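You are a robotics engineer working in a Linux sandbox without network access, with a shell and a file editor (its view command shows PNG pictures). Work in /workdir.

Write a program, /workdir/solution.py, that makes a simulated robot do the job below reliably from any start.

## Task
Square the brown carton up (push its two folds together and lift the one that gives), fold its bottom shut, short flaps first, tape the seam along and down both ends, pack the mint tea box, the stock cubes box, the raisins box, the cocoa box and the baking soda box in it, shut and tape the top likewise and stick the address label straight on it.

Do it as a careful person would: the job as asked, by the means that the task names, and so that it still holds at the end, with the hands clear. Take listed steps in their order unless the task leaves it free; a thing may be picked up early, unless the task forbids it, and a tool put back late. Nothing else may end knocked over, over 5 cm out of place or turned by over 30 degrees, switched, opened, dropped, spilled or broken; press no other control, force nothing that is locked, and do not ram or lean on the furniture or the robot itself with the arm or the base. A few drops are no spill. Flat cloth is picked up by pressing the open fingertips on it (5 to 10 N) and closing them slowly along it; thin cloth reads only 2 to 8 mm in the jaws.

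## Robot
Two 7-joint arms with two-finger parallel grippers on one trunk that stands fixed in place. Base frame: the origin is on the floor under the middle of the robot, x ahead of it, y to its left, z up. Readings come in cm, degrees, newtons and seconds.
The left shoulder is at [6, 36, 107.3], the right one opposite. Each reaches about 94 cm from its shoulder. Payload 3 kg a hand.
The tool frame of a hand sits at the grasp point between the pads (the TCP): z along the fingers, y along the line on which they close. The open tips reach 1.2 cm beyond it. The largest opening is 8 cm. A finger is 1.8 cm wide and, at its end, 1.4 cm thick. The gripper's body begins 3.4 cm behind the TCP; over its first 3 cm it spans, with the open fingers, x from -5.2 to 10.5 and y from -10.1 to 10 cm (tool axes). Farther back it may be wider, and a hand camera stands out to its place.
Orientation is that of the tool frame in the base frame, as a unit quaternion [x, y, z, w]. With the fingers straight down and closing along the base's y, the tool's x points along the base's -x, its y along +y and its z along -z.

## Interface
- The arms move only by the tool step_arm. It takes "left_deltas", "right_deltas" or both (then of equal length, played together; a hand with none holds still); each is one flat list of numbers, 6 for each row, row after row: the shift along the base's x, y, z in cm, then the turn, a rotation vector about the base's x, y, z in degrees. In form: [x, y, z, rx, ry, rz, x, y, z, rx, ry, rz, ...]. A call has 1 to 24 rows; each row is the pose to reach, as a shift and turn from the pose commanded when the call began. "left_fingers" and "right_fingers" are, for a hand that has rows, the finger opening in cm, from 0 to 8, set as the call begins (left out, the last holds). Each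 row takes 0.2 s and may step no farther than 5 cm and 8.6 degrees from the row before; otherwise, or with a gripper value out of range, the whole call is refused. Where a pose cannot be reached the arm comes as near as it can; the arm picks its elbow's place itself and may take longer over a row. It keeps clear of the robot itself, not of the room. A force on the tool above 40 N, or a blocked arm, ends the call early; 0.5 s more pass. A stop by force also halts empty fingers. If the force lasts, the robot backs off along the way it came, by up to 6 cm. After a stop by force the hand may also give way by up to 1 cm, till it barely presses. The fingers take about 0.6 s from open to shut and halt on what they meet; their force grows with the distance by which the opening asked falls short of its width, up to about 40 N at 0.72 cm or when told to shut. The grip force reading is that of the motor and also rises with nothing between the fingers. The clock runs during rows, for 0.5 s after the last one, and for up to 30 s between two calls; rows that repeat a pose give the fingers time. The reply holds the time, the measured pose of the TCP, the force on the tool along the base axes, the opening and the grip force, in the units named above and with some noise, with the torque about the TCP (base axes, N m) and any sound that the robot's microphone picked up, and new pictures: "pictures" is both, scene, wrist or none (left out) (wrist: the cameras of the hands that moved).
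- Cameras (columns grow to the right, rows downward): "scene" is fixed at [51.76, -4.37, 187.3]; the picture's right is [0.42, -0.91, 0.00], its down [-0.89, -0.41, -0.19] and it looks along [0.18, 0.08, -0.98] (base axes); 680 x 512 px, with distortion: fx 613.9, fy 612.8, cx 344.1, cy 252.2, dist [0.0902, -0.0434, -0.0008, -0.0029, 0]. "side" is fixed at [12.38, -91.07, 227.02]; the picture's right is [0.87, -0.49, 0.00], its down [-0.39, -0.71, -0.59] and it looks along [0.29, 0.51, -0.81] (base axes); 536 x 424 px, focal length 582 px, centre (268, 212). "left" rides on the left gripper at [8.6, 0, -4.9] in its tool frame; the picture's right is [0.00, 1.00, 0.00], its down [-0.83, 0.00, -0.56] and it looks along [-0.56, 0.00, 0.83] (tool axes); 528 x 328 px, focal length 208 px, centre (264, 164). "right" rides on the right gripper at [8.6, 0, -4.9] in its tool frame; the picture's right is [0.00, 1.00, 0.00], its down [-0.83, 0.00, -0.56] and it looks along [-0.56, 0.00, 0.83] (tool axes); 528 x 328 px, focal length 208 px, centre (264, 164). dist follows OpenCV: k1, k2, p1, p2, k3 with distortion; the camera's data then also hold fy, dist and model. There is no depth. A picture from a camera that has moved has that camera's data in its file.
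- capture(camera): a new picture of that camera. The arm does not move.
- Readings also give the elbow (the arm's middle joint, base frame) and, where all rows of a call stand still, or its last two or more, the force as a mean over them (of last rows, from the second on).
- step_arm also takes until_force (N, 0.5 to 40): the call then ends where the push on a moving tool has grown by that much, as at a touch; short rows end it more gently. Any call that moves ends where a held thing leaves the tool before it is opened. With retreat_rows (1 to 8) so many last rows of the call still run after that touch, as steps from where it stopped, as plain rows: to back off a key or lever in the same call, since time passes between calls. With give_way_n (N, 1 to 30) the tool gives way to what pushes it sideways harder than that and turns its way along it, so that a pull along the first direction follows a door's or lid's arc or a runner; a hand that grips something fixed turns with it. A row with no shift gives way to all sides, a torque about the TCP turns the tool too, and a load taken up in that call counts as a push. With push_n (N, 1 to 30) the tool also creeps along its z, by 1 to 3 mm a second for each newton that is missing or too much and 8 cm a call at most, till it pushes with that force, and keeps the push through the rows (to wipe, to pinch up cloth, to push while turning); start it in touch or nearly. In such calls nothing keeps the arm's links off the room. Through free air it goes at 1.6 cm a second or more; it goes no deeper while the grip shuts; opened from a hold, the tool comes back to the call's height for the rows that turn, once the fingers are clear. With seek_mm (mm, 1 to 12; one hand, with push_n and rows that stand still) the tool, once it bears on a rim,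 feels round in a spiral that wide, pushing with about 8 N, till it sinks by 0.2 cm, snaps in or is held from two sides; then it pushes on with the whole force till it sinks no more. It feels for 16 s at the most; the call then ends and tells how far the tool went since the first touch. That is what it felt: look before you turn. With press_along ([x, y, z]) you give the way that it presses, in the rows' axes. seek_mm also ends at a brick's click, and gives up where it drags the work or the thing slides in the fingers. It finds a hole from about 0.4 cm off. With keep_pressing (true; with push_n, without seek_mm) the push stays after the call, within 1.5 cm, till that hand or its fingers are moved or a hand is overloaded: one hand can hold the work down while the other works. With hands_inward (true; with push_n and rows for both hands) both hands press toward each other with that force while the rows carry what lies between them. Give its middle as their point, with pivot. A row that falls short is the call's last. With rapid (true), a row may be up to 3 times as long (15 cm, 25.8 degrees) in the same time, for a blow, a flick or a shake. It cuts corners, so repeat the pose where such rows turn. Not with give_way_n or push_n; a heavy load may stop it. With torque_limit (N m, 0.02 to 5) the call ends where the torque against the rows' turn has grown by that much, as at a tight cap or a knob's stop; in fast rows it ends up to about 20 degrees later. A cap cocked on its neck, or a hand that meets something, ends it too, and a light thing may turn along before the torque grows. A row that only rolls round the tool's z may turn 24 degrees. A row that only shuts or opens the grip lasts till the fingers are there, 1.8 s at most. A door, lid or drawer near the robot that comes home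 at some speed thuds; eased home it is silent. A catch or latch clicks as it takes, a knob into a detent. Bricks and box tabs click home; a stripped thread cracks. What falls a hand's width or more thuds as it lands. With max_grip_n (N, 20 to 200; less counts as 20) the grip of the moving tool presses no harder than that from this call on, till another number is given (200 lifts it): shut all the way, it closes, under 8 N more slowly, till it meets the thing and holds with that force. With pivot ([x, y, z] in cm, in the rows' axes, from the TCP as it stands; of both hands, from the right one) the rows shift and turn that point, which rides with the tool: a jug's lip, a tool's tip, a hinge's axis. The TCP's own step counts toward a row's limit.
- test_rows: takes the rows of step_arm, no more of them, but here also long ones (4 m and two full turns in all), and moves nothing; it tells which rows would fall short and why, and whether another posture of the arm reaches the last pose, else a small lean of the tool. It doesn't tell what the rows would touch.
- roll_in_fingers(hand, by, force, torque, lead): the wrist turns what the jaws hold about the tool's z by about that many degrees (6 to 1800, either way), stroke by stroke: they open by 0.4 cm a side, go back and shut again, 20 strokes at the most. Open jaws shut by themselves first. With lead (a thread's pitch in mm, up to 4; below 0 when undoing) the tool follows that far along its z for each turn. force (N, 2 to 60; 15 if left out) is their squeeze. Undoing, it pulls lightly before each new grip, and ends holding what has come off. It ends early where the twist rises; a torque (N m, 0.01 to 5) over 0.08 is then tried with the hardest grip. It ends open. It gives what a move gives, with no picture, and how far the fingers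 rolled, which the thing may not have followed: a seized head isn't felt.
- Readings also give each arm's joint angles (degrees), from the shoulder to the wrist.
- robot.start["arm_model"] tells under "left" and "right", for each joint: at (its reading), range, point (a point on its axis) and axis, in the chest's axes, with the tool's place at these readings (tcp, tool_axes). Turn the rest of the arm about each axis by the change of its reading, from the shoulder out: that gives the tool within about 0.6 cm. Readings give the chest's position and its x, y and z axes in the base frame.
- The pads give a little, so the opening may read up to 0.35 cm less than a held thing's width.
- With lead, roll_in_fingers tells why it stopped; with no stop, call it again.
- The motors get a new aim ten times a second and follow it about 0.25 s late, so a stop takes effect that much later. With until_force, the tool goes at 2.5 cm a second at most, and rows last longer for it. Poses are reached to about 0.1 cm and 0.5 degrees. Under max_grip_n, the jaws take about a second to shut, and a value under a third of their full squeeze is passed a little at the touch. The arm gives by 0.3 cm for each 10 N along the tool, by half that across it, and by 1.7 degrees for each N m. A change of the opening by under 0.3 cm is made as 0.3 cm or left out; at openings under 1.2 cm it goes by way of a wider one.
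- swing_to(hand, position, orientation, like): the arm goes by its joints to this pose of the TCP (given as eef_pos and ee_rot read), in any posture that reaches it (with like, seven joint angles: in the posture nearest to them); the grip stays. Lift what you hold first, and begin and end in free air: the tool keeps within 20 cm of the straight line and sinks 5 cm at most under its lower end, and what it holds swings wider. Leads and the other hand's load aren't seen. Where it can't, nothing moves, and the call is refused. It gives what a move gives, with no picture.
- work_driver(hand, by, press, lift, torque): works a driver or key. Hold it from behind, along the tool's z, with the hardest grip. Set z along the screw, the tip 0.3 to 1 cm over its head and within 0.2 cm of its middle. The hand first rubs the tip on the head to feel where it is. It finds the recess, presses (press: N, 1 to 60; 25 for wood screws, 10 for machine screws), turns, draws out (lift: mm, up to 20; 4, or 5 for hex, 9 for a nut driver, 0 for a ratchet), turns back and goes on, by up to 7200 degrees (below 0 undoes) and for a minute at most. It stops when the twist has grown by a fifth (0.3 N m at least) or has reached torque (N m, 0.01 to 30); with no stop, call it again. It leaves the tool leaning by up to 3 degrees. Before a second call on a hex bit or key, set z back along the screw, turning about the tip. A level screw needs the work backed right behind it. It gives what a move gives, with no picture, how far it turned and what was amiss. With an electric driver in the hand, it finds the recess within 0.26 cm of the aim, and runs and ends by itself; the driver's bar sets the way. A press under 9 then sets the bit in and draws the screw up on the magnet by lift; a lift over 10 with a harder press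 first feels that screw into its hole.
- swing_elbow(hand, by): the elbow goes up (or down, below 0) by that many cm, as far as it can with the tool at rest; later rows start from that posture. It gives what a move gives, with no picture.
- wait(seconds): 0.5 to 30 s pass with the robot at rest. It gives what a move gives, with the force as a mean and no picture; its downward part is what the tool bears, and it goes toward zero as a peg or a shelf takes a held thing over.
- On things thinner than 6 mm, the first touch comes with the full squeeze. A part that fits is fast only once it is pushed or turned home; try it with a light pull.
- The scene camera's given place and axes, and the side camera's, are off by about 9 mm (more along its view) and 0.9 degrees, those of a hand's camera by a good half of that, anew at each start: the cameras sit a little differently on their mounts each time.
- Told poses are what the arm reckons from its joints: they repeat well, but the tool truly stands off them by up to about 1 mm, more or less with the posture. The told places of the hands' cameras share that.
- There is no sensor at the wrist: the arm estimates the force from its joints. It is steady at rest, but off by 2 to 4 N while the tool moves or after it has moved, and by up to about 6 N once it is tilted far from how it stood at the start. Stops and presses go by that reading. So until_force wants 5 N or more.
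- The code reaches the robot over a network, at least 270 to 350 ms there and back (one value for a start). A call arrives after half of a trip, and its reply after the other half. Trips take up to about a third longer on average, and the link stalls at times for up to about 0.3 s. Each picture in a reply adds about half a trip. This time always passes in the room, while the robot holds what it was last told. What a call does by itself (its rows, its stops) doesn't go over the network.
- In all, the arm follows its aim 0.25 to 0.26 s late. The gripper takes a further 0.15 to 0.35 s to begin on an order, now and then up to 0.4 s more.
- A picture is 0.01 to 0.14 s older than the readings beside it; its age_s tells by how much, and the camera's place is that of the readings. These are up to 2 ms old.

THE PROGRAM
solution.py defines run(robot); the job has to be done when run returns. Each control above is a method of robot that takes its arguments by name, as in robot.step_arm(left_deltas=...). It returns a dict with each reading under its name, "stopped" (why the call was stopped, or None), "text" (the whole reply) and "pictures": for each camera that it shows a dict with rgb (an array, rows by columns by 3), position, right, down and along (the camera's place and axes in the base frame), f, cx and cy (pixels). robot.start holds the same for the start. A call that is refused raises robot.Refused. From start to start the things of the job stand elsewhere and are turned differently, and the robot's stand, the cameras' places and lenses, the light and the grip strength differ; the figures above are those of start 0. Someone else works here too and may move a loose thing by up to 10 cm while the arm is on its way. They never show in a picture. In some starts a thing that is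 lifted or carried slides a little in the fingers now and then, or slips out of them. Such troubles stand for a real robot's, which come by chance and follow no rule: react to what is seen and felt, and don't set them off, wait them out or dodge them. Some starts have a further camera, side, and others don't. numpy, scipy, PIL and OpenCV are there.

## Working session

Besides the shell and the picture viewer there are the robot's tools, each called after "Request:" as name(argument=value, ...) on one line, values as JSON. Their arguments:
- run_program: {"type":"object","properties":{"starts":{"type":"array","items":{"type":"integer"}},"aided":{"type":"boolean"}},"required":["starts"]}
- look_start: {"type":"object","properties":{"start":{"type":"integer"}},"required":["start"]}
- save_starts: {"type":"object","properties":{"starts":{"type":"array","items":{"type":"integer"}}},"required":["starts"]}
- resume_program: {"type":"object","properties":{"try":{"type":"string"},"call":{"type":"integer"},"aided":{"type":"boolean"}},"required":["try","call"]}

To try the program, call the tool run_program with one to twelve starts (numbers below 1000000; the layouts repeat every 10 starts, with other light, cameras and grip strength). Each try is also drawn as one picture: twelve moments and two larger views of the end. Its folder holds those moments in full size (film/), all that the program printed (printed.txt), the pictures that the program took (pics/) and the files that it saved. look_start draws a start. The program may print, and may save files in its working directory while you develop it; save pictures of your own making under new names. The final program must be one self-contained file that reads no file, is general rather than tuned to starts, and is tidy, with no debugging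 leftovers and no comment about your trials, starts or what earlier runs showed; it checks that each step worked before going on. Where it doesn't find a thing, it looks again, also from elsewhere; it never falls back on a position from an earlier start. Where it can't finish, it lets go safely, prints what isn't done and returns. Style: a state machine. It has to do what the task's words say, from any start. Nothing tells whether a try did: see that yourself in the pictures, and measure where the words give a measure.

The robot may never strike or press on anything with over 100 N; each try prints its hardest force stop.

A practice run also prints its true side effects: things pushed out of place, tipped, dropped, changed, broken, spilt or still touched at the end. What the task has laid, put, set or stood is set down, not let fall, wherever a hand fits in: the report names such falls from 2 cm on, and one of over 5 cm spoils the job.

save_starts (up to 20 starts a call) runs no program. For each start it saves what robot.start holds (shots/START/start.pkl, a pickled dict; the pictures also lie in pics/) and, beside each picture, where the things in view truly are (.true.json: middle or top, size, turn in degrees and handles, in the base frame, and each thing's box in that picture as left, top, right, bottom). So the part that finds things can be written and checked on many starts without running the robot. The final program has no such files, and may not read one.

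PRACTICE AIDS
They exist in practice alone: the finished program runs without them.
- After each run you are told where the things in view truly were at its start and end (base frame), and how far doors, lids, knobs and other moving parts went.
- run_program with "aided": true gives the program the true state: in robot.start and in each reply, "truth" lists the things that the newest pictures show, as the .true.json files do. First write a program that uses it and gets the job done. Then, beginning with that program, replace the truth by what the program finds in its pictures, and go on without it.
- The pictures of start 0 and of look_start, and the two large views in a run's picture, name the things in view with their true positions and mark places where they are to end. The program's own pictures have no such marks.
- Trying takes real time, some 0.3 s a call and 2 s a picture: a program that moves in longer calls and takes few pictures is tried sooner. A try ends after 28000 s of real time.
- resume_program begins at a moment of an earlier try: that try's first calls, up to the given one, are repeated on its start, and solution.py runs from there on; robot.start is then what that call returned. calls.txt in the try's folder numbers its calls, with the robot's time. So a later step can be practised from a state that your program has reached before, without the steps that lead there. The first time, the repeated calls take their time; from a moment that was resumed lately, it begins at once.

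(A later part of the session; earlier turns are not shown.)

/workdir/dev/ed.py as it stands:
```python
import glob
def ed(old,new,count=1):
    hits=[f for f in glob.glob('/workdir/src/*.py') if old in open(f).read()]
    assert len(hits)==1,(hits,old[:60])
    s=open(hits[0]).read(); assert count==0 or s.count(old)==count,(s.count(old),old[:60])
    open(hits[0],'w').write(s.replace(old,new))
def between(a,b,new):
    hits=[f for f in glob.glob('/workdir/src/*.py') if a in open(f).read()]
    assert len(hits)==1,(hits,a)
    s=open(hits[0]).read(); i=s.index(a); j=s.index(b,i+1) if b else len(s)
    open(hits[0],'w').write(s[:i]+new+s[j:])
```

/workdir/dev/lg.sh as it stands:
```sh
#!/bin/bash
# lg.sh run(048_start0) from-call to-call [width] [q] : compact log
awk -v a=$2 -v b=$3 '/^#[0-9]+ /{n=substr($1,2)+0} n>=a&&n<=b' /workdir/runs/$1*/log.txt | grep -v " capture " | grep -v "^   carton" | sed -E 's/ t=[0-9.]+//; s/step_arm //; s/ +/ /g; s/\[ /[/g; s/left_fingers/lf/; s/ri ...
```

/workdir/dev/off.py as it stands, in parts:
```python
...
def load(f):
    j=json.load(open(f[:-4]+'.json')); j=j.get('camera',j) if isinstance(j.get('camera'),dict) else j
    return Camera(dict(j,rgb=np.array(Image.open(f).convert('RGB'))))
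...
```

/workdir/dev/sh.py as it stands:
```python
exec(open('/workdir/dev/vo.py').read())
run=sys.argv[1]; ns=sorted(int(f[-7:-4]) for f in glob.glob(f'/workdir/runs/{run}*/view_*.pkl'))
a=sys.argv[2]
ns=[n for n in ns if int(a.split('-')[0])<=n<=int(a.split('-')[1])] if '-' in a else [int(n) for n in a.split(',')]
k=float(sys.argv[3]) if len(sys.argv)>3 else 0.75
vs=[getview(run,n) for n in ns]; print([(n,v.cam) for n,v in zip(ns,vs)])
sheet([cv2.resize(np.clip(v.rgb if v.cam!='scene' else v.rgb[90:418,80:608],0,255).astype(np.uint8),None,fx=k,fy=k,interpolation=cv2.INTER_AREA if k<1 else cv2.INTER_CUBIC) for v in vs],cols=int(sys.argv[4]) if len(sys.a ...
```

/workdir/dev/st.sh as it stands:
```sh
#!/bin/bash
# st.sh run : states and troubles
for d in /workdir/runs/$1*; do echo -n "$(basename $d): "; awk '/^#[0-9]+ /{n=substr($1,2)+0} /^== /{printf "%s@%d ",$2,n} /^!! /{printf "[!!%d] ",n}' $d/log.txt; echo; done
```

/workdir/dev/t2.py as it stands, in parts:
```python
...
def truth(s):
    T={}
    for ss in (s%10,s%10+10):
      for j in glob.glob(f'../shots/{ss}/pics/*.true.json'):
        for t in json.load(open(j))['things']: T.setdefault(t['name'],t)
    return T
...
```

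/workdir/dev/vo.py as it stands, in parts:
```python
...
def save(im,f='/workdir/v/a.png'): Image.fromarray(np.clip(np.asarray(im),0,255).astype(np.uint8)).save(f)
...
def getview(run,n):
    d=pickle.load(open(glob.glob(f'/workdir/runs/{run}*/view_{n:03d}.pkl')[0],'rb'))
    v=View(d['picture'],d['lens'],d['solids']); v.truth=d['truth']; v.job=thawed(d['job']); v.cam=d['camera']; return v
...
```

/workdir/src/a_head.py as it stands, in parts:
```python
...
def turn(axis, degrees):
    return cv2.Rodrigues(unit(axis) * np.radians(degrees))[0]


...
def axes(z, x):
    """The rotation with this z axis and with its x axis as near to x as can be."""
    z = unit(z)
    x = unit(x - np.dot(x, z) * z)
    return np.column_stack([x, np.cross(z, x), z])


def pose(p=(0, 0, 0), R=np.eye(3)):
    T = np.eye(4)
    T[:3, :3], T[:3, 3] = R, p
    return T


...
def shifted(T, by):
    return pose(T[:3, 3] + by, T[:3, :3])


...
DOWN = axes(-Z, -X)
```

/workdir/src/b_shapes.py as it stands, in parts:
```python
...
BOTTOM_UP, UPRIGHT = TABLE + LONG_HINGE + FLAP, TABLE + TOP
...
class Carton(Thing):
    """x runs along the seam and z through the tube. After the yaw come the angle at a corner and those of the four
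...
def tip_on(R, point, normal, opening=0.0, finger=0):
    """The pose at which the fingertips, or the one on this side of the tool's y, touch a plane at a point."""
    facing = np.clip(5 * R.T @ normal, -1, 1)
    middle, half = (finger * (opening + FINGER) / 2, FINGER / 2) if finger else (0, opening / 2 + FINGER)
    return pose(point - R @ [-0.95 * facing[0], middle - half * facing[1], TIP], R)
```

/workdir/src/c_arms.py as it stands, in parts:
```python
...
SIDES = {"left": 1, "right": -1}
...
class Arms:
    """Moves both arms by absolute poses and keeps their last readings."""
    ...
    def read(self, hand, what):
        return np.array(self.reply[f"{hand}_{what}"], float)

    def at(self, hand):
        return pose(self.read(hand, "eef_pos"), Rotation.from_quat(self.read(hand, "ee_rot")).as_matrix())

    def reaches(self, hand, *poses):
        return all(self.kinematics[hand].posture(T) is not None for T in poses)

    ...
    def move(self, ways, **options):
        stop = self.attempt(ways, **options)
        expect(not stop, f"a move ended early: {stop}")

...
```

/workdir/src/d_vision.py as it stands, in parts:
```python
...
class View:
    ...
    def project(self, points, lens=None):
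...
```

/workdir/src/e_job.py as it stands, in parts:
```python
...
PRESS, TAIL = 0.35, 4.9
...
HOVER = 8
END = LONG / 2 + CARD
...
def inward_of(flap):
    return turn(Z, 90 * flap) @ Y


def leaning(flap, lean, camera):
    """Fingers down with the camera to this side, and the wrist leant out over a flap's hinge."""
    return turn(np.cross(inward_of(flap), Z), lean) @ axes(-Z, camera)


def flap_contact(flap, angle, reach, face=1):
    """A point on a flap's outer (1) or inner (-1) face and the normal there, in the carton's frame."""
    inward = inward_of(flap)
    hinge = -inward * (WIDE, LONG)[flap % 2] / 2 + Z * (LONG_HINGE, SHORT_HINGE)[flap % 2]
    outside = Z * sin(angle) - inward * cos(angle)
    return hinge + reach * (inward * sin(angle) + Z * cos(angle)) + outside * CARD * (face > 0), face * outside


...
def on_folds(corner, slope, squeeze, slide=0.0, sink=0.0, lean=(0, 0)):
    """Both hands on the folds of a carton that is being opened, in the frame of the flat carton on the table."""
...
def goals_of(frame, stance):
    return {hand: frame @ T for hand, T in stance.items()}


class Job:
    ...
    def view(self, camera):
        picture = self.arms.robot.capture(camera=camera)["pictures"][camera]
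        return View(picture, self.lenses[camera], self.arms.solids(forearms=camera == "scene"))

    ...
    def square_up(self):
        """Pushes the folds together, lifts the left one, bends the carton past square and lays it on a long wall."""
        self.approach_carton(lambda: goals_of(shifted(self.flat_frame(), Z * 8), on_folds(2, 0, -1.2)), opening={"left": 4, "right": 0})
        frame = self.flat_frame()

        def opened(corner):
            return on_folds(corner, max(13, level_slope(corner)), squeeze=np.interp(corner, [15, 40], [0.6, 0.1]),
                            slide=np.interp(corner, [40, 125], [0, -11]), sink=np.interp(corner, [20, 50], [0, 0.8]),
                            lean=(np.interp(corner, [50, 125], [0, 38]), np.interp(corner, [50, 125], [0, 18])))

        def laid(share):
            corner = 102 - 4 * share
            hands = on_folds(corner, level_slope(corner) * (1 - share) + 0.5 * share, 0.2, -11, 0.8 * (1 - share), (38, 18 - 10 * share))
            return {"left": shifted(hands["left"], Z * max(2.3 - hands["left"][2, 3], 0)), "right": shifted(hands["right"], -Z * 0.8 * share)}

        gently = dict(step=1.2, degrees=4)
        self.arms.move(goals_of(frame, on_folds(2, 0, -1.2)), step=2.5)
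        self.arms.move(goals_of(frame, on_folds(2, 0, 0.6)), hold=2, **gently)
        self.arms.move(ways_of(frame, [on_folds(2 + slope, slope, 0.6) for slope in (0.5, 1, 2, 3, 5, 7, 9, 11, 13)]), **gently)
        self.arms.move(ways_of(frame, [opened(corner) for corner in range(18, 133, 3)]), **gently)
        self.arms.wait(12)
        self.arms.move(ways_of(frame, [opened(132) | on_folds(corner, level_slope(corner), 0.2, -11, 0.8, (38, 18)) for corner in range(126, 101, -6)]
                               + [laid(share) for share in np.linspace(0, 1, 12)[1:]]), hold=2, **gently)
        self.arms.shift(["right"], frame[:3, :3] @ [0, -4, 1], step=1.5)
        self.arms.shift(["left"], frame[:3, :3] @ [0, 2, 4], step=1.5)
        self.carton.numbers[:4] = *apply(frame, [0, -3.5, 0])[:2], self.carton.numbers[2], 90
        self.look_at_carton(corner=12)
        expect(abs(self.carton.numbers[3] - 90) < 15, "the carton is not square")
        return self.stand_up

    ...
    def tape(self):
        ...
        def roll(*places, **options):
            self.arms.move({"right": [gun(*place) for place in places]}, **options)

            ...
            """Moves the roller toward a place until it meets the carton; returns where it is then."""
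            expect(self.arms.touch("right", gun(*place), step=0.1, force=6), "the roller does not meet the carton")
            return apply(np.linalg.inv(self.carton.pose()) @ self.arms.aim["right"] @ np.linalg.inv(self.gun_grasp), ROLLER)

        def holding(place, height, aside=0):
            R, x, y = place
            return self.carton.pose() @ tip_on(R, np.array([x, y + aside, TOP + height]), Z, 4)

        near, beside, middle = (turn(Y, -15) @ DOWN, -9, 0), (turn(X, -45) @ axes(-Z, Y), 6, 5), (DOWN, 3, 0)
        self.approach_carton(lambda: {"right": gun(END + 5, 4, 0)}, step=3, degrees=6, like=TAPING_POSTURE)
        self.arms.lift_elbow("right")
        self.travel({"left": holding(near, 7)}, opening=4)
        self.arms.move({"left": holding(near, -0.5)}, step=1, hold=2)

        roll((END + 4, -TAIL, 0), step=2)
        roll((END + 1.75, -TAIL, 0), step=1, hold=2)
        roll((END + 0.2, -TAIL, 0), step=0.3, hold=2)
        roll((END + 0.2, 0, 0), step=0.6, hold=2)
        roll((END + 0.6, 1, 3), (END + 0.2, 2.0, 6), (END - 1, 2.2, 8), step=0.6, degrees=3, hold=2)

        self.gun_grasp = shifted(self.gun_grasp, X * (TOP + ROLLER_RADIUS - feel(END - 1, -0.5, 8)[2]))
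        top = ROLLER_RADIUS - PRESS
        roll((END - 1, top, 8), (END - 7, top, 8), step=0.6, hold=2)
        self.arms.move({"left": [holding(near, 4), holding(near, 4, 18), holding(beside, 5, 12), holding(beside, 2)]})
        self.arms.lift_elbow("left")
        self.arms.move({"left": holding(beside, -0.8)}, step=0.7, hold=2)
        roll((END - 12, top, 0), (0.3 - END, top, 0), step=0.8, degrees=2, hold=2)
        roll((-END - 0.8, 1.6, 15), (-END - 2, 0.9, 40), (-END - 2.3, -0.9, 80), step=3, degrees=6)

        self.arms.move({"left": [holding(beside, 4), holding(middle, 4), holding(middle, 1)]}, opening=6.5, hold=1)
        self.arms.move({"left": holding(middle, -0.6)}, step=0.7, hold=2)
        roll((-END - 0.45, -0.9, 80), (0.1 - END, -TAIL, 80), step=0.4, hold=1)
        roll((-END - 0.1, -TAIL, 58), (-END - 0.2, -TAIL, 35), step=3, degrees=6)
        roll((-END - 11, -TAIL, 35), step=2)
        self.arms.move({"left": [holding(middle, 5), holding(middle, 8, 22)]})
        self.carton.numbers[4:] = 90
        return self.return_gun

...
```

```bash
cd /workdir/dev; ./lg.sh 058_start16 112 132 200 | head -50; ./lg.sh 052_start10 20 46 260
```

```text
#112 |r p=[82.5 -5.1 105.0] F=[-2.4 3.1 -4.1] 
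#113 |r p=[80.3 -4.6 104.9] F=[-1.4 2.8 -4.7] 
#114 |r p=[79.0 -4.4 105.0] F=[2.9 3.4 -4.8] heard: rip
#115 |r p=[78.9 -4.4 109.9] F=[2.5 2.8 -4.1] heard: rip
#116 |r p=[75.1 -3.4 112.3] F=[-1.4 2.2 -5.1] 
#117 until_force=6 |r p=[75.2 -3.4 111.1] F=[-1.7 1.2 -1.2] heard: rip ; stopped in row 15 TOUCH
#118 |r p=[69.3 -2.0 111.2] F=[0.3 2.0 4.3] heard: rip, rip
#119 |l p=[71.3 3.0 95.5] F=[0.0 -0.4 0.1] 
#120 |l p=[71.3 2.8 95.5] F=[-0.1 -0.3 0.1] 
#121 swing_elbow hand=left by=25 |l p=[71.3 2.8 95.5] F=[0.0 -1.3 0.0] left hand OOR: row 1
#122 |l p=[71.3 2.9 93.3] F=[-3.5 1.0 13.6] 
#123 |r p=[56.6 1.0 110.4] F=[-4.6 4.1 -4.7] heard: rip, rip, rip
#124 |r p=[34.5 6.1 97.3] F=[-1.4 3.1 -6.3] 
#125 lf=6.5 |l p=[67.2 -1.5 94.1] F=[1.1 -0.8 0.4] 
#126 |l p=[67.2 -1.5 93.0] F=[-1.7 0.8 9.6] 
#127 |r p=[36.6 5.7 93.3] F=[-9.5 5.5 -4.7] heard: rip, rip
#128 |r p=[45.1 3.7 102.9] F=[-6.3 2.5 -7.0] right hand OOR: row 8 (row 8: the arm would meet the other arm; short by 0.8 cm and 3.0 degrees) ; heard: snap
!! a move ended early: out of reach
#129 |l p=[67.2 -1.5 95.4] F=[1.3 -0.2 -0.7] |r p=[45.2 3.6 106.3] F=[-2.3 2.8 -6.0] right hand OOR: row 2 (row 2: the arm would meet the other arm; short by 2.2 cm and 0.0 degrees)
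#130 |r p=[45.1 3.7 107.2] F=[-2.8 2.3 -6.1] right hand OOR: row 1 (row 1: the arm would meet the other arm; short by 1.9 cm and 0.0 degrees)
#131 |r p=[45.1 3.7 107.1] F=[-2.7 2.3 -6.2] right hand OOR: row 1 (row 1: the arm would meet the other arm; short by 3.0 cm and 0.0 degrees)
#132 swing_to REFUSED it found no way there; nothing moved
#20 |l p=[63.2 13.4 82.2] F=[1.6 0.4 -1.5] |r p=[63.2 -9.6 82.4] F=[0.1 0.0 -0.5] 
#21 |l p=[56.6 16.9 96.0] F=[1.6 2.0 -0.9] |r p=[56.7 -12.9 95.9] F=[0.0 2.2 -1.3] 
 fit carton 3 views [65.2 2.0 0.0 1.9 0.0 -0.0 0.0 -0.0] -> [65.4 2.1 0.5 1.9 0.0 -0.0 0.0 -0.0] 0.91
== make_room
== slide_flat
== square_up
#25 lf=4.0 rf=0.0 |l p=[65.2 22.7 83.3] F=[2.0 0.0 -2.] |r p=[65.6 -18.9 83.3] F=[1.1 -0.1 0.0] 
 fit carton 1 views [65.4 2.1 0.5 1.9 0.0 -0.0 0.0 -0.0] -> [65.4 2.1 0.6 1.9 0.0 -0.0 0.0 -0.0] 0.82
#27 |l p=[65.0 22.7 75.3] F=[2.6 -0.2 -1.2] |r p=[65.6 -19.0 75.3] F=[0.1 2.0 0.5] stops so far: 1, the hardest at 40 N ; stopped in row 4 (right hand): the force on the tool passed its limit at 40 N (the readings are from after the stop); 
!! a move ended early: stopped in row 4 (right hand): the force on the tool passed its limit at 40 N (the readings are from after the stop); 
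#28 |l p=[36.0 33.9 106.0] F=[1.9 -0.6 -2.0] |r p=[36.0 -34.1 105.9] F=[0.0 0.8 -0.7] stops so far: 1, the hardest at 40 N
#29 swing_to hand=right |r p=[36.0 -34.0 106.] F=[-0.4 0.8 -0.5] stops so far: 1, the hardest at 40 N
#30 |l p=[56.6 16.9 96.0] F=[1.5 -0.4 0.4] |r p=[56.9 -12.9 96.0] F=[-1.0 1.0 0.4] stops so far: 1, the hardest at 40 N
 fit carton 3 views [65.4 2.1 0.5 1.9 0.0 -0.0 0.0 -0.0] -> [65.4 2.0 0.7 1.5 -7.0 4.1 -0.2 -6.2] 0.91
== make_room
== slide_flat
== square_up
#34 lf=4.0 rf=0.0 |l p=[65.2 22.6 83.4] F=[1.1 -0.3 -0.8] |r p=[65.7 -19.1 83.4] F=[1.0 1.0 1.] stops so far: 1, the hardest at 40 N
 fit carton 1 views [65.4 2.0 0.7 1.5 -7.0 4.1 -0.2 -6.2] -> [65.4 2.0 0.7 1.6 -6.9 4.1 -0.2 -6.2] 0.79
#36 |l p=[65.2 22.6 75.4] F=[1.1 -1.1 -2.3] |r p=[65.7 -19.1 75.3] F=[0.9 1.4 -0.2] stops so far: 2, the hardest at 40 N ; stopped in row 4 (right hand): the force on the tool passed its limit at 40 N (the readings are from after the stop); 
!! a move ended early: stopped in row 4 (right hand): the force on the tool passed its limit at 40 N (the readings are from after the stop); 
#37 |l p=[36.0 34.0 106.] F=[1.6 0.3 -1.6] |r p=[35.9 -34.0 106.0] F=[-0.3 -0.8 -1.5] stops so far: 2, the hardest at 40 N
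#38 swing_to hand=right |r p=[36.0 -33.9 106.0] F=[1.6 0.4 -0.8] stops so far: 2, the hardest at 40 N
#39 |l p=[56.5 16.8 95.9] F=[1.6 -0.5 0.0] |r p=[57.0 -13.0 95.9] F=[1.8 1.1 -1.5] stops so far: 2, the hardest at 40 N
 fit carton 3 views [65.4 2.0 0.7 1.5 -7.0 4.1 -0.2 -6.2] -> [65.4 2.0 0.7 1.5 -7.7 3.7 0.2 -5.6] 0.90
== make_room
== slide_flat
== square_up
#43 lf=4.0 rf=0.0 |l p=[65.1 22.6 83.4] F=[1.8 0.4 -1.9] |r p=[65.7 -19.0 83.3] F=[0.7 -0.2 0.7] stops so far: 2, the hardest at 40 N
 fit carton 1 views [65.4 2.0 0.7 1.5 -7.7 3.7 0.2 -5.6] -> [65.4 2.0 0.7 1.7 -7.6 3.7 0.2 -5.6] 0.82
#45 |l p=[65.1 22.6 75.3] F=[1.1 -0.2 -1.2] |r p=[65.6 -18.9 75.3] F=[1.9 0.8 0.6] stops so far: 3, the hardest at 40 N ; stopped in row 4 (right hand): the force on the tool passed its limit at 40 N (the readings are from after the stop); 
!! a move ended early: stopped in row 4 (right hand): the force on the tool passed its limit at 40 N (the readings are from after the stop); 
#46 |l p=[36.0 34.0 105.9] F=[2.1 -0.8 -1.3] |r p=[36.0 -34.0 106.] F=[0.9 -0.8 -0.4] stops so far: 3, the hardest at 40 N
```

```bash
cd /workdir/dev; python3 - <<'E'
from ed import *
ed('''(turn(X, -45) @ axes(-Z, Y), 6, 5), (DOWN, 3, 0)''','''(turn(X, -45) @ axes(-Z, Y), 6, 5), (turn(X, -35) @ axes(-Z, Y), 4, 0)''')
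between('''        self.arms.move({"left": [holding(beside, 4), holding(middle, 4)''','''        roll((-END - 0.45''','''        self.arms.move({"left": [holding(beside, 1.5), holding(middle, 1.5), holding(middle, 0.4), holding(middle, -0.7)]}, step=1.5, hold=1)
''')
ed('''        roll((-END - 11, -TAIL, 35), step=2)
        self.arms.move({"left": [holding(middle, 5), holding(middle, 8, 22)]})
''','''        roll((-END - (3 if "snap" in self.arms.sounds else 11), -TAIL, 35), step=2)
        self.arms.move({"left": [holding(middle, 5), holding(middle, 8, 22)]})
''')
ed('''        roll((END + 4, -TAIL, 0), step=2)
''','''        self.arms.sounds.clear()
        roll((END + 4, -TAIL, 0), step=2)
''')
ed('''        self.arms.move(goals_of(frame, on_folds(2, 0, -1.2)), step=2.5)
''','''        self.arms.move(goals_of(shifted(frame, Z * 1.2), on_folds(2, 0, -1.2)), step=2.5)
        self.arms.move(goals_of(shifted(frame, Z * 0.1), on_folds(2, 0, -1.2)), step=0.3)
''')
E
./build.py resume=052_start16:104 stop=turn_over,take_gun; ./st.sh 052_start13; ./lg.sh 052_start13 55 100 240
```

```text
/workdir/runs/052_start16/state_104_tape.pkl
052_start13: survey@0 make_room@14 slide_flat@34 make_room@44 slide_flat@44 square_up@44 stand_up@60 fold_short_flaps@76 fold_long_flaps@91 [!!95] fold_long_flaps@100 [!!104] 
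#55 |r p=[66.0 -4.0 89.8] F=[-0.9 -0.3 -0.6] 
#56 |l p=[66.1 24.9 80.3] F=[-0.1 2.4 0.8] 
#57 |l p=[57.4 25.5 103.2] F=[0.7 1.4 -0.5] |r p=[57.4 -4.5 103.2] F=[-2.0 -0.2 -0.5] 
 fit carton 3 views [66.0 10.5 -0.1 90.0 0.0 -0.0 0.0 -0.0] -> [66.3 8.6 0.8 92.7 -1.9 -1.0 -0.8 2.6] 0.89
== stand_up
#61 |l p=[35.9 34.0 106.0] F=[1.4 1.1 -0.4] 
#62 swing_to hand=left |l p=[36.0 34.1 106.0] F=[0.4 1.5 1.6] 
#63 rf=3.5 |r p=[50.0 8.8 89.5] F=[-4.9 -1.5 1.1] 
 fit carton 1 views [66.3 8.6 0.8 92.7 -1.9 -1.0 -0.8 2.6] -> [66.3 8.6 0.8 92.6 -1.9 -1.0 -0.8 2.6] 0.96
#65 |r p=[55.9 8.8 89.6] F=[-5.2 -1.6 1.6] 
#66 rf=0.0 |r p=[55.9 8.8 89.5] F=[-4.9 -1.8 2.7] 
#67 |r p=[56.0 8.8 95.5] F=[-2.8 -1.5 1.3] 
#68 |r p=[69.7 6.3 99.3] F=[-1.6 -0.6 -1.3] 
#69 |r p=[62.7 -1.6 98.8] F=[-2.0 -0.5 -2.2] 
#70 |r p=[62.8 -1.6 97.2] F=[-1.6 -0.3 2.6] 
#71 rf=3.5 |r p=[62.8 -1.6 97.2] F=[-2.0 0.1 -1.2] 
#72 |r p=[62.7 -1.6 102.9] F=[-1.6 0.3 -0.8] 
#73 |l p=[58.7 22.4 108.0] F=[-0.8 2.0 -1.4] |r p=[52.5 -6.9 108.0] F=[-0.9 0.7 0.5] 
 fit carton 3 views [64.0 6.0 -12.0 92.7 0.0 0.0 0.0 0.0] -> [64.5 5.9 -12.2 86.0 3.6 0.8 -0.1 2.6] 0.93
== fold_short_flaps
#77 rf=8.0 lf=8.0 |l p=[46.0 9.9 102.4] F=[1.2 2.0 0.0] |r p=[81.5 2.2 106.5] F=[-2.9 -0.7 1.5] 
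 fit carton 1 views [64.5 5.9 -12.2 86.0 3.6 0.8 -0.1 2.6] -> [64.5 5.9 -12.2 86.0 3.6 0.8 -0.1 2.6] 0.00
#79 |l p=[59.3 22.4 108.0] F=[1.2 0.6 -0.8] |r p=[52.9 -6.8 108.1] F=[-1.7 0.4 0.0] 
 fit carton 3 views [64.5 5.9 -12.2 86.0 3.6 0.8 -0.1 2.6] -> [64.6 5.9 -12.1 85.7 3.7 1.1 0.1 2.7] 0.93
#83 rf=8.0 lf=8.0 |l p=[46.1 9.9 102.4] F=[1.2 2.2 0.8] |r p=[81.7 2.3 106.4] F=[-2.3 -0.4 -0.4] 
#84 |l p=[46.0 9.9 97.4] F=[-0.3 2.3 0.5] |r p=[81.7 2.2 101.5] F=[-2.7 -0.6 0.8] 
#85 |l p=[51.5 8.8 88.3] F=[6.5 0.2 6.7] |r p=[77.1 3.4 91.6] F=[-13.1 0.1 27.5] 
#86 wait seconds=8 |l p=[51.4 8.8 88.2] F=[5.9 0.2 5.7] |r p=[77.1 3.4 91.5] F=[-11.8 0.7 26.3] 
#87 |l p=[46.0 10.0 102.3] F=[1.0 1.9 -0.1] |r p=[81.6 2.3 106.4] F=[-2.2 -2.1 -0.3] 
#88 |l p=[59.3 22.4 108.0] F=[-0.9 2.2 1.7] |r p=[53.0 -6.9 108.0] F=[-1.1 -0.1 -0.4] 
 fit carton 3 views [64.6 5.9 -12.1 85.7 3.7 95.0 0.1 95.0] -> [65.4 5.7 -11.5 87.5 4.4 94.8 -2.1 94.1] 0.91
== fold_long_flaps
#92 rf=6.0 lf=6.0 |l p=[67.9 18.0 103.5] F=[-0.5 1.5 0.8] |r p=[63.0 -6.5 103.5] F=[-2.2 0.1 -0.7] 
 fit carton 1 views [65.4 5.7 -11.5 87.5 4.4 94.8 -2.1 94.1] -> [65.4 5.7 -11.5 87.5 4.4 94.8 -2.1 94.1] 0.92
#94 |l p=[67.9 17.9 96.6] F=[-0.2 1.4 -0.3] |r p=[62.9 -6.5 96.5] F=[-1.6 0.1 1.0] 
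#95 |l p=[67.5 14.3 96.7] F=[0.0 5.7 -0.5] |r p=[64.5 -2.5 96.7] F=[-2.9 -3.7 -0.8] stops so far: 1, the hardest at 49 N ; stopped in row 8 (right hand): the force on the tool passed its limit at 49 N (the readings are from after the stop);
!! a move ended early: stopped in row 8 (right hand): the force on the tool passed its limit at 49 N (the readings are from after the stop); 
#96 |l p=[36.0 33.9 105.8] F=[0.8 1.6 -0.2] |r p=[36.0 -33.8 105.9] F=[-1.0 -0.6 -0.2] stops so far: 1, the hardest at 49 N
#97 |l p=[59.9 21.9 107.9] F=[1.1 1.0 0.8] |r p=[53.9 -7.0 107.9] F=[-2.0 0.0 1.5] stops so far: 1, the hardest at 49 N
 fit carton 3 views [65.4 5.7 -11.5 87.5 4.4 94.8 -2.1 94.1] -> [65.1 4.4 -19.9 83.4 4.3 94.8 0.7 94.1] 0.22
 fit carton 3 views [55.9 7.7 -16.5 87.5 4.4 94.8 -2.1 94.1] -> [56.2 7.6 -20.4 88.2 0.8 81.1 0.9 92.6] 0.88
 fit carton 3 views [54.4 3.2 -11.5 87.5 4.4 94.8 -2.1 94.1] -> [56.2 7.6 -20.4 88.2 1.1 81.0 0.8 93.3] 0.89
 fit carton 3 views [57.4 12.2 -16.5 87.5 4.4 94.8 -2.1 94.1] -> [56.2 7.6 -20.4 88.2 0.3 81.1 1.0 93.3] 0.89
== fold_long_flaps
```

Request:
resume_program(try="runs/052_start16", call=104)

```text
start 16: the program ran to its end; ended at 348 s after 46 calls; force stops 0; side effects: none; picture: runs/059_start16/film.png
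truly, at the start (base frame, cm): brown carton middle [64.7, 11.6, 74.2], turned -82.0 degrees; mint tea box middle [60.7, 31.1, 76.0], turned 122.0 degrees; brown carton inside top [60.3, 11.0, 81.8], turned -82.0 degrees; stock cubes box middle [58.1, 41.6, 75.3], turned -165.0 degrees; raisins box middle [73.4, 32.3, 75.6], turned 95.0 degrees; cocoa box middle [70.2, 41.3, 76.0], turned -153.0 degrees; baking soda box middle [86.9, 29.4, 75.5], turned 37.0 degrees; address label middle [63.2, -39.3, 81.5], turned -84.0 degrees; brown carton back wall middle [66.9, -3.2, 75.1], turned to 178.0 degrees (shut 90.0, open 0.0); brown carton back top flap middle [75.6, -1.9, 75.1], turned to 0.0 degrees (shut 90.0, open 0.0); brown carton back bottom flap middle [58.1, -4.5, 75.1], turned to 0.0 degrees (shut 90.0, open 0.0); green tape gun middle [69.1, -23.8, 76.9], turned -1.0 degrees; brown carton front top flap middle [73.5, 12.9, 74.2], turned to 0.0 degrees (shut 90.0, open 0.0); brown carton left wall middle [64.2, 15.1, 74.8], turned to 2.0 degrees (shut 90.0, open 0.0); brown carton front bottom flap middle [55.9, 10.4, 74.2], turned to 0.0 degrees (shut 90.0, open 0.0); brown carton left top flap middle [72.6, 16.3, 74.8], turned to 0.0 degrees (shut 90.0, open 0.0)
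truly, at the end (base frame, cm): brown carton middle [66.2, 6.3, 86.6], turned 169.0 degrees; mint tea box middle [80.9, 41.2, 76.0], turned 89.0 degrees; brown carton inside top [64.7, -1.3, 91.1], turned 169.0 degrees; stock cubes box middle [58.1, 41.6, 75.3], turned -165.0 degrees; raisins box middle [73.4, 32.3, 75.6], turned 95.0 degrees; cocoa box middle [70.2, 41.3, 76.0], turned -153.0 degrees; baking soda box middle [86.9, 29.4, 75.5], turned 37.0 degrees; address label middle [63.2, -39.3, 81.5], turned -84.0 degrees; brown carton left bottom flap middle [71.8, -2.5, 91.0], turned to 94.5 degrees (shut 90.0, open 0.0); brown carton left wall middle [75.5, -3.4, 86.6], turned to 87.9 degrees (shut 90.0, open 0.0); brown carton front bottom flap middle [65.5, 2.5, 91.7], turned to 90.5 degrees (shut 90.0, open 0.0); brown carton back bottom flap middle [63.5, -5.0, 91.7], turned to 90.3 degrees (shut 90.0, open 0.0); brown carton back wall middle [62.7, -8.7, 86.6], turned to 92.1 degrees (shut 90.0, open 0.0); brown carton right bottom flap middle [57.2, 0.1, 91.2], turned to 91.9 degrees (shut 90.0, open 0.0); brown carton left top flap middle [75.5, -3.4, 78.2], turned to 0.0 degrees (shut 90.0, open 0.0); brown carton front top flap middle [66.2, 6.2, 77.8], turned to 1.0 degrees (shut 90.0, open 0.0)
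truly, parts that move: brown carton back wall turns from 90 (shut) to 0 (open) degrees: 178 at the start, 91.9 to 178 on the way, 92.1 at the end; brown carton back top flap turns from 90 (shut) to 0 (open) degrees: 0 at the start, 0 to 1.3 on the way, 1.2 at the end; brown carton back bottom flap turns from 90 (shut) to 0 (open) degrees: 0 at the start, 0 to 90.4 on the way, 90.3 at the end; brown carton front top flap turns from 90 (shut) to 0 (open) degrees: 0 at the start, 0 to 1.3 on the way, 1 at the end; brown carton left wall turns from 90 (shut) to 0 (open) degrees: 2 at the start, 2 to 87.9 on the way, 87.9 at the end; brown carton front bottom flap turns from 90 (shut) to 0 (open) degrees: 0 at the start, 0 to 90.5 on the way, 90.5 at the end; brown carton left top flap turns from 90 (shut) to 0 (open) degrees: 0 at the start, 0 to 0 on the way, 0 at the end; brown carton left bottom flap turns from 90 (shut) to 0 (open) degrees: 94.5 at the start, 94.5 to 94.5 on the way, 94.5 at the end
halted
```

```bash
cd /workdir/dev; ./lg.sh 059_start16 121 132 200 | head -50
```

```text
#121 swing_elbow hand=left by=25 |l p=[71.4 2.8 95.4] F=[-0.7 -0.9 0.0] left hand OOR: row 1
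#122 |l p=[71.4 2.9 93.3] F=[-4.1 -0.7 13.3] 
#123 |r p=[56.6 1.0 110.4] F=[-3.8 3.1 -3.5] heard: rip, rip, rip
#124 |r p=[34.5 6.1 97.3] F=[-1.0 2.1 -5.1] 
#125 |l p=[68.2 -1.8 93.3] F=[-1.2 -1.3 11.3] 
#126 |r p=[36.6 5.7 93.2] F=[-9.2 4.2 -5.5] heard: rip, rip
#127 |r p=[45.7 3.5 103.4] F=[-3.0 2.8 -6.3] heard: snap
#128 |r p=[43.1 4.1 103.4] F=[-2.5 2.4 -7.0] 
#129 |l p=[73.2 19.7 101.4] F=[0.5 -1.3 0.1] 
== return_gun
#130 |r p=[64.6 -21.5 93.8] F=[-1.1 1.8 -3.1] 
#131 |r p=[64.5 -21.5 79.9] F=[-1.8 2.1 -5.0] 
#132 until_force=7 |r p=[64.6 -21.5 77.0] F=[-1.4 0.3 -2.8] stopped in row 18 TOUCH
```

```bash
cd /workdir/dev; python3 sh.py 052_start13 78,89,90,91,93,98,99,100,102 0.8 3; ./lg.sh 052_start13 92 104 330 q | grep -v fit
```

```text
[(78, 'scene'), (89, 'left'), (90, 'right'), (91, 'scene'), (93, 'scene'), (98, 'left'), (99, 'right'), (100, 'scene'), (102, 'scene')]
#92 rf=6.0 lf=6.0 |l p=[67.9 18.0 103.5] F=[-0.5 1.5 0.8] q=[12, 20, -5, 99, 40, 69, -112] |r p=[63.0 -6.5 103.5] F=[-2.2 0.1 -0.7] q=[16, 11, 8, 116, 44, 40, -87] 
#94 |l p=[67.9 17.9 96.6] F=[-0.2 1.4 -0.3] q=[14, 25, -7, 102, 43, 63, -117] |r p=[62.9 -6.5 96.5] F=[-1.6 0.1 1.0] q=[15, 17, 10, 118, 50, 34, -94] 
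#95 |l p=[67.5 14.3 96.7] F=[0.0 5.7 -0.5] q=[16, 25, -5, 102, 43, 61, -114] |r p=[64.5 -2.5 96.7] F=[-2.9 -3.7 -0.8] q=[18, 22, 10, 112, 46, 33, -88] stops so far: 1, the hardest at 49 N ; stopped in row 8 (right hand): the force on the tool passed its limit at 49 N (the readings are from after the stop); 
!! a move ended early: stopped in row 8 (right hand): the force on the tool passed its limit at 49 N (the readings are from after the stop); 
#96 |l p=[36.0 33.9 105.8] F=[0.8 1.6 -0.2] q=[1, -46, 3, 161, 2, 65, 3] |r p=[36.0 -33.8 105.9] F=[-1.0 -0.6 -0.2] q=[-3, -46, 7, 161, 6, 66, -1] stops so far: 1, the hardest at 49 N
#97 |l p=[59.9 21.9 107.9] F=[1.1 1.0 0.8] q=[20, -2, -8, 122, 14, 54, -68] |r p=[53.9 -7.0 107.9] F=[-2.0 0.0 1.5] q=[14, -4, 16, 126, 8, 46, -23] stops so far: 1, the hardest at 49 N
== fold_long_flaps
#101 rf=6.0 lf=6.0 |l p=[60.5 19.0 103.6] F=[-0.8 1.9 1.0] q=[15, 11, -8, 112, 38, 71, -120] |r p=[51.9 -3.8 103.5] F=[-2.2 0.4 0.1] q=[21, -4, 13, 136, 51, 26, -77] stops so far: 1, the hardest at 49 N
#103 |l p=[60.5 19.0 96.6] F=[-0.9 1.9 0.4] q=[14, 16, -7, 115, 41, 65, -126] |r p=[51.9 -3.8 96.5] F=[-2.0 0.4 0.7] q=[22, 5, 14, 136, 64, 19, -91] stops so far: 1, the hardest at 49 N
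#104 |l p=[59.4 15.9 96.6] F=[2.2 5.9 -0.6] q=[16, 15, -5, 117, 41, 62, -123] |r p=[53.6 -0.2 96.5] F=[-4.2 -4.8 -0.4] q=[24, 10, 15, 130, 57, 18, -84] stops so far: 2, the hardest at 52 N ; stopped in row 7 (right hand): the force on the tool passed its limit at 52 N (the readings are from after the stop); 
!! a move ended early: stopped in row 7 (right hand): the force on the tool passed its limit at 52 N (the readings are from after the stop); 
```

View /workdir/v/a.png

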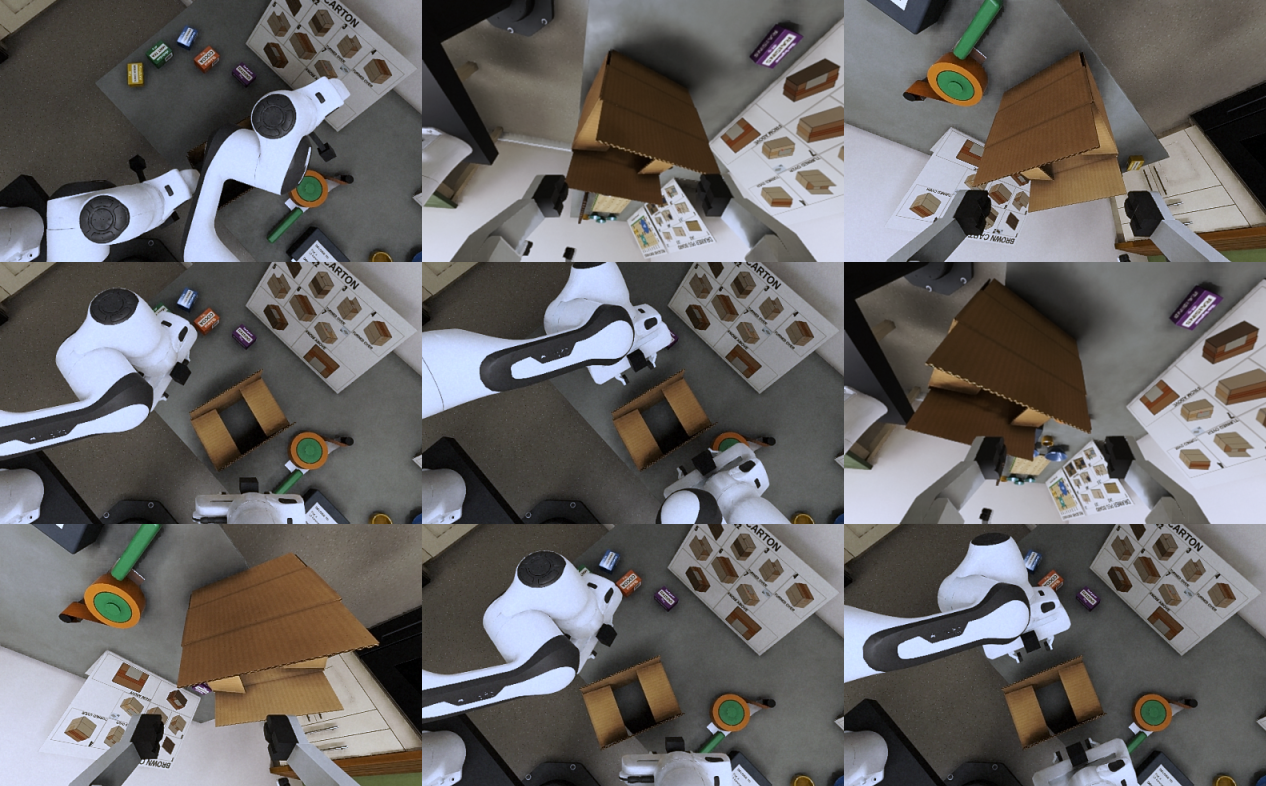

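```bash
cd /workdir/dev; cat > t11.py <<'E'
exec(open('/workdir/dev/vo.py').read())
class R: start=pickle.load(open('/workdir/shots/1/start.pkl','rb'))
A=Arms(R)
def leans(spot,height):
    C=Carton([*spot,90,0,0,0,0],height); out=[]
    for angle in (-22,0,45,90,130,163):
        flap=1;hand='right'
        point, normal = flap_contact(flap, angle, np.interp(angle, [-10, 0, 45, 90, 135], [6.8, 6.2, 5.0, 3.8, 3.9]))
        for lean in range(15,-41,-5):
            Rr=leaning(flap, lean, SIDES[hand] * Y); T=C.pose() @ tip_on(Rr, point, normal, 8, np.sign(Rr[:, 1] @ inward_of(flap)))
            if A.reaches(hand,T,shifted(T,HOVER*Z+X)): break
        out.append(lean)
    return out
for sp in [(64,-1),(65.8,-1),(65.8,2),(64,6),(62,6),(60.5,6),(62,2)]: print(sp,leans((*sp,-12),BOTTOM_UP),leans((*sp,-12),UPRIGHT))
for s in range(10):
    T={t['name']:t for t in json.load(open(glob.glob(f'/workdir/shots/{s}/pics/*scene*true.json')[0]))} if glob.glob(f'/workdir/shots/{s}/pics/*scene*true.json') else {}
    print(s,[(n[:6],T[n]['centre'],T[n]['yaw']) for n in T if n in('green tape gun','label feeder')], T.get('green tape gun',{}).get('handles'))
for n in (89,91,98,102):
    v=getview('052_start13',n); print(n,{k[13:]:t['now'] for k,t in v.truth.items() if 'now' in t and 'bottom' in k})
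E
python3 t11.py
```

```text
(64, -1) [-20, -15, -5, 5, 5, 0] [-15, -10, 0, 5, 5, 0]
(65.8, -1) [-25, -20, -10, -5, 0, -5] [-20, -15, -5, 0, 0, -5]
(65.8, 2) [-30, -25, -15, -10, -5, -10] [-25, -20, -10, -5, -5, -5]
(64, 6) [-30, -25, -15, -10, -5, -10] [-25, -20, -10, -5, -5, -10]
(62, 6) [-25, -20, -10, -5, 0, -5] [-20, -15, -5, 0, 0, 0]
(60.5, 6) [-20, -15, -5, 5, 5, 0] [-15, -10, 0, 5, 5, 0]
(62, 2) [-20, -15, 0, 5, 5, 0] [-15, -10, 5, 10, 10, 5]Traceback (most recent call last):
  File "/workdir/dev/t11.py", line 16, in <module>
    T={t['name']:t for t in json.load(open(glob.glob(f'/workdir/shots/{s}/pics/*scene*true.json')[0]))} if glob.glob(f'/workdir/shots/{s}/pics/*scene*true.json') else {}
       ~^^^^^^^^
TypeError: string indices must be integers, not 'str'
```

```bash
cd /workdir/dev; ./lg.sh 052_start13 83 87 330 q | grep -v fit; cat > t11.py <<'E'
exec(open('/workdir/dev/vo.py').read())
for n in (81,89,91,98,102):
    v=getview('052_start13',n); print(n,{k[13:]:t['now'] for k,t in v.truth.items() if 'now' in t})
v=getview('052_start13',91); im=cv2.resize(np.clip(v.rgb,0,255).astype(np.uint8),None,fx=1.5,fy=1.5)
for x in range(50,111,10):
    for y in range(-40,41,10):
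        p=v.project(np.array([x,y,74.]))*1.5; cv2.circle(im,(int(p[0]),int(p[1])),2,(255,0,0),-1); 
        if y==0: cv2.putText(im,str(x),(int(p[0]),int(p[1])),0,0.5,(255,255,0))
save(im[:560,250:900])
E
python3 t11.py
```

```text
#83 rf=8.0 lf=8.0 |l p=[46.1 9.9 102.4] F=[1.2 2.2 0.8] q=[27, -14, 7, 146, -7, 34, -62] |r p=[81.7 2.3 106.4] F=[-2.3 -0.4 -0.4] q=[45, 53, -29, 52, 3, 56, -48] 
#84 |l p=[46.0 9.9 97.4] F=[-0.3 2.3 0.5] q=[26, -8, 7, 149, -10, 26, -60] |r p=[81.7 2.2 101.5] F=[-2.7 -0.6 0.8] q=[46, 54, -28, 57, 3, 50, -47] 
#85 |l p=[51.5 8.8 88.3] F=[6.5 0.2 6.7] q=[27, 12, 3, 140, -22, 14, -52] |r p=[77.1 3.4 91.6] F=[-13.1 0.1 27.5] q=[26, 60, 8, 50, -17, 66, -41] 
#86 wait seconds=8 |l p=[51.4 8.8 88.2] F=[5.9 0.2 5.7] q=[26, 12, 3, 140, -22, 14, -52] |r p=[77.1 3.4 91.5] F=[-11.8 0.7 26.3] q=[26, 60, 8, 50, -18, 65, -41] 
#87 |l p=[46.0 10.0 102.3] F=[1.0 1.9 -0.1] q=[26, -14, 8, 146, -6, 34, -63] |r p=[81.6 2.3 106.4] F=[-2.2 -2.1 -0.3] q=[29, 50, 3, 51, -26, 58, -38] 
81 {'left bottom flap': 0.0, 'front bottom flap': 0.2, 'back bottom flap': -0.2, 'back wall': 94.3, 'left wall': 85.7, 'back top flap': -0.0, 'right wall': 85.7, 'right bottom flap': 0.0, 'left top flap': 0.0, 'front top flap': 0.1, 'right top flap': -0.0}
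89 {'left bottom flap': 74.4, 'front bottom flap': -1.5, 'back bottom flap': 1.5, 'back wall': 92.5, 'left wall': 87.5, 'back top flap': -0.9, 'right wall': 87.5, 'right bottom flap': 104.6, 'left top flap': 0.0, 'front top flap': 1.2, 'right top flap': -0.0}
91 {'left bottom flap': 74.4, 'front bottom flap': -1.5, 'back bottom flap': 1.5, 'back wall': 92.5, 'left wall': 87.5, 'back top flap': -0.9, 'right wall': 87.5, 'right bottom flap': 104.6, 'left top flap': 0.0, 'front top flap': 1.2, 'right top flap': -0.0}
98 {'left bottom flap': 73.7, 'front bottom flap': 1.2, 'back bottom flap': 1.1, 'back wall': 91.8, 'left wall': 88.2, 'back top flap': -1.0, 'right wall': 88.2, 'right bottom flap': 103.6, 'left top flap': 0.0, 'front top flap': 1.2, 'right top flap': -0.0}
102 {'left bottom flap': 73.7, 'front bottom flap': 1.2, 'back bottom flap': 1.1, 'back wall': 91.8, 'left wall': 88.2, 'back top flap': 0.9, 'right wall': 88.2, 'right bottom flap': 103.6, 'left top flap': 0.0, 'front top flap': 1.2, 'right top flap': -0.0}
```

View /workdir/v/a.png

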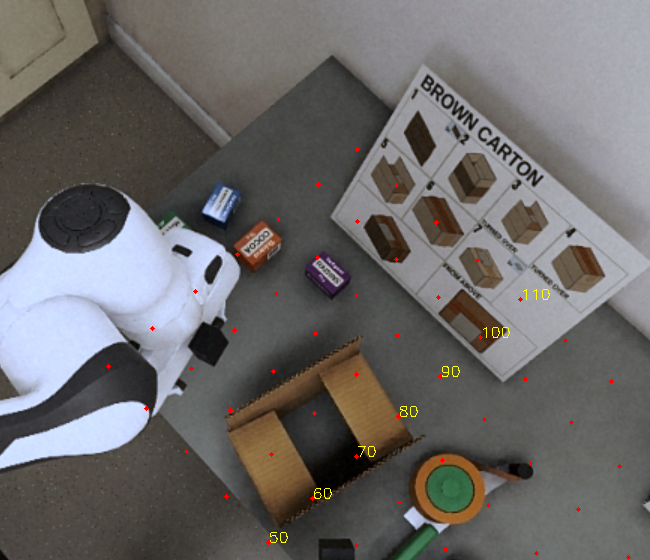

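```bash
cd /workdir/dev; cat > p2.py <<'E'
A=job.arms
def w(s):
    for c in ('left','right','scene'): job.view(c)
    print({k[13:]:(t['now'],t['centre']) for k,t in A.robot.truth.items() if 'now' in t and 'bottom' in k}, A.at('right'), A.aim['right'], A.read('right','wrist_force'), A.read('right','moment'))
    raise Halt
A.wait=w
E
./build.py resume=052_start13:76 patch=@p2.py
```

```text
/workdir/runs/052_start13/state_076_fold_short_flaps.pkl
```

Request:
resume_program(try="runs/052_start13", call=76, aided=true)

```text
start 13: the program ran to its end; ended at 181 s after 0 calls; force stops 0; side effects: none; picture: runs/060_start13/film.png
truly, at the start (base frame, cm): brown carton middle [71.0, 20.5, 74.2], turned -90.0 degrees; mint tea box middle [57.7, 35.3, 76.0], turned -165.0 degrees; brown carton inside top [66.5, 20.5, 81.8], turned -90.0 degrees; stock cubes box middle [62.7, 50.3, 75.3], turned -129.0 degrees; raisins box middle [88.7, 26.0, 75.6], turned -89.0 degrees; cocoa box middle [69.6, 39.8, 76.0], turned -124.0 degrees; baking soda box middle [84.0, 48.5, 75.5], turned -159.0 degrees; address label middle [61.5, -28.0, 81.5], turned -90.0 degrees; brown carton back bottom flap middle [62.1, 5.5, 75.1], turned to 0.0 degrees (shut 90.0, open 0.0); brown carton back wall middle [71.0, 5.5, 75.1], turned to 178.0 degrees (shut 90.0, open 0.0); green tape gun middle [72.9, -14.5, 76.9], turned 0.0 degrees; brown carton back top flap middle [79.9, 5.5, 75.1], turned to 0.0 degrees (shut 90.0, open 0.0); brown carton front bottom flap middle [62.1, 20.5, 74.2], turned to 0.0 degrees (shut 90.0, open 0.0); brown carton left bottom flap middle [62.5, 24.0, 74.8], turned to 0.0 degrees (shut 90.0, open 0.0); brown carton left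 wall middle [71.0, 24.0, 74.8], turned to 2.0 degrees (shut 90.0, open 0.0); label feeder middle [64.1, -28.0, 77.7], turned -90.0 degrees
truly, at the end (base frame, cm): brown carton middle [66.7, 13.2, 86.6], turned 168.0 degrees; mint tea box middle [73.0, 50.2, 76.0], turned -179.0 degrees; brown carton inside top [65.2, 5.7, 91.1], turned 168.0 degrees; stock cubes box middle [62.7, 50.3, 75.3], turned -129.0 degrees; raisins box middle [88.7, 26.0, 75.6], turned -89.0 degrees; cocoa box middle [83.2, 38.2, 76.0], turned -179.0 degrees; baking soda box middle [84.0, 48.5, 75.5], turned -159.0 degrees; address label middle [61.5, -28.0, 81.5], turned -90.0 degrees; brown carton back bottom flap middle [62.5, -1.6, 95.5], turned to -0.2 degrees (shut 90.0, open 0.0); brown carton front bottom flap middle [66.7, 13.2, 95.5], turned to 0.2 degrees (shut 90.0, open 0.0); brown carton right bottom flap middle [53.7, 8.2, 95.1], turned to 0.0 degrees (shut 90.0, open 0.0); brown carton back wall middle [62.5, -1.5, 86.6], turned to 94.3 degrees (shut 90.0, open 0.0); brown carton right wall middle [53.7, 8.2, 86.6], turned to 85.7 degrees (shut 90.0, open 0.0); brown carton left bottom flap middle [75.6, 3.5, 95.1], turned to 0.0 degrees (shut 90.0, open 0.0); brown carton back top flap middle [62.5, -1.5, 77.8], turned to -0.0 degrees (shut 90.0, open 0.0); brown carton front top flap middle [66.7, 13.2, 77.8], turned to 0.1 degrees (shut 90.0, open 0.0)
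truly, parts that move: brown carton back bottom flap turns from 90 (shut) to 0 (open) degrees: 0 at the start, -2.6 to 1.2 on the way, -0.2 at the end; brown carton back wall turns from 90 (shut) to 0 (open) degrees: 178 at the start, 45 to 178 on the way, 94.3 at the end; brown carton back top flap turns from 90 (shut) to 0 (open) degrees: 0 at the start, 0 to 0 on the way, -0 at the end; brown carton front bottom flap turns from 90 (shut) to 0 (open) degrees: 0 at the start, 0 to 0.2 on the way, 0.2 at the end; brown carton left bottom flap turns from 90 (shut) to 0 (open) degrees: 0 at the start, 0 to 0 on the way, 0 at the end; brown carton left wall turns from 90 (shut) to 0 (open) degrees: 2 at the start, 2 to 135 on the way, 85.7 at the end; brown carton left top flap turns from 90 (shut) to 0 (open) degrees: 0 at the start, 0 to 0 on the way, 0 at the end; brown carton front top flap turns from 90 (shut) to 0 (open) degrees: 0 at the start, 0 to 0.1 on the way, 0.1 at the end
state:pickle.dump((name, P.calls, frozen(self)), open(f"state_{P.c < run:state = state() < run:job.run(getattr(job, name)) PicklingError("Can't pickle <function w at 0x7f217b549ee0>: import of module '<run_path>' failed")
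```

```bash
cd /workdir/dev; python3 sh.py 060_start13 84-99 1.1 2
```

```text
[]Traceback (most recent call last):
  File "/workdir/dev/sh.py", line 7, in <module>
    sheet([cv2.resize(np.clip(v.rgb if v.cam!='scene' else v.rgb[90:418,80:608],0,255).astype(np.uint8),None,fx=k,fy=k,interpolation=cv2.INTER_AREA if k<1 else cv2.INTER_CUBIC) for v in vs],cols=int(sys.argv[4]) if len(sys.argv)>4 else 3)
    ~~~~~^^^^^^^^^^^^^^^^^^^^^^^^^^^^^^^^^^^^^^^^^^^^^^^^^^^^^^^^^^^^^^^^^^^^^^^^^^^^^^^^^^^^^^^^^^^^^^^^^^^^^^^^^^^^^^^^^^^^^^^^^^^^^^^^^^^^^^^^^^^^^^^^^^^^^^^^^^^^^^^^^^^^^^^^^^^^^^^^^^^^^^^^^^^^^^^^^^^^^^^^^^^^^^^^^^^^^^^^^^^^^^^^^^^^^
  File "<string>", line 27, in sheet
ValueError: max() iterable argument is empty
```

View /workdir/v/a.png

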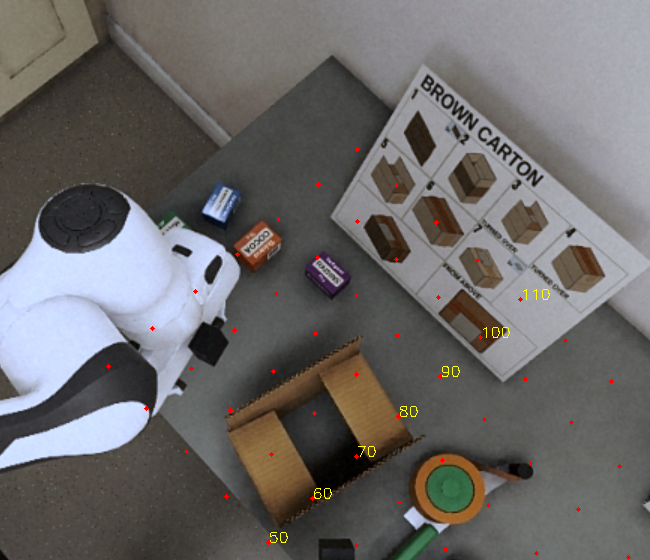

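```bash
cd /workdir/dev; sed -i 's/^def w(s):/def w(self,s):/; s/^A.wait=w/Arms.wait=w/' p2.py; ./build.py resume=052_start13:76 patch=@p2.py
```

```text
/workdir/runs/052_start13/state_076_fold_short_flaps.pkl
```

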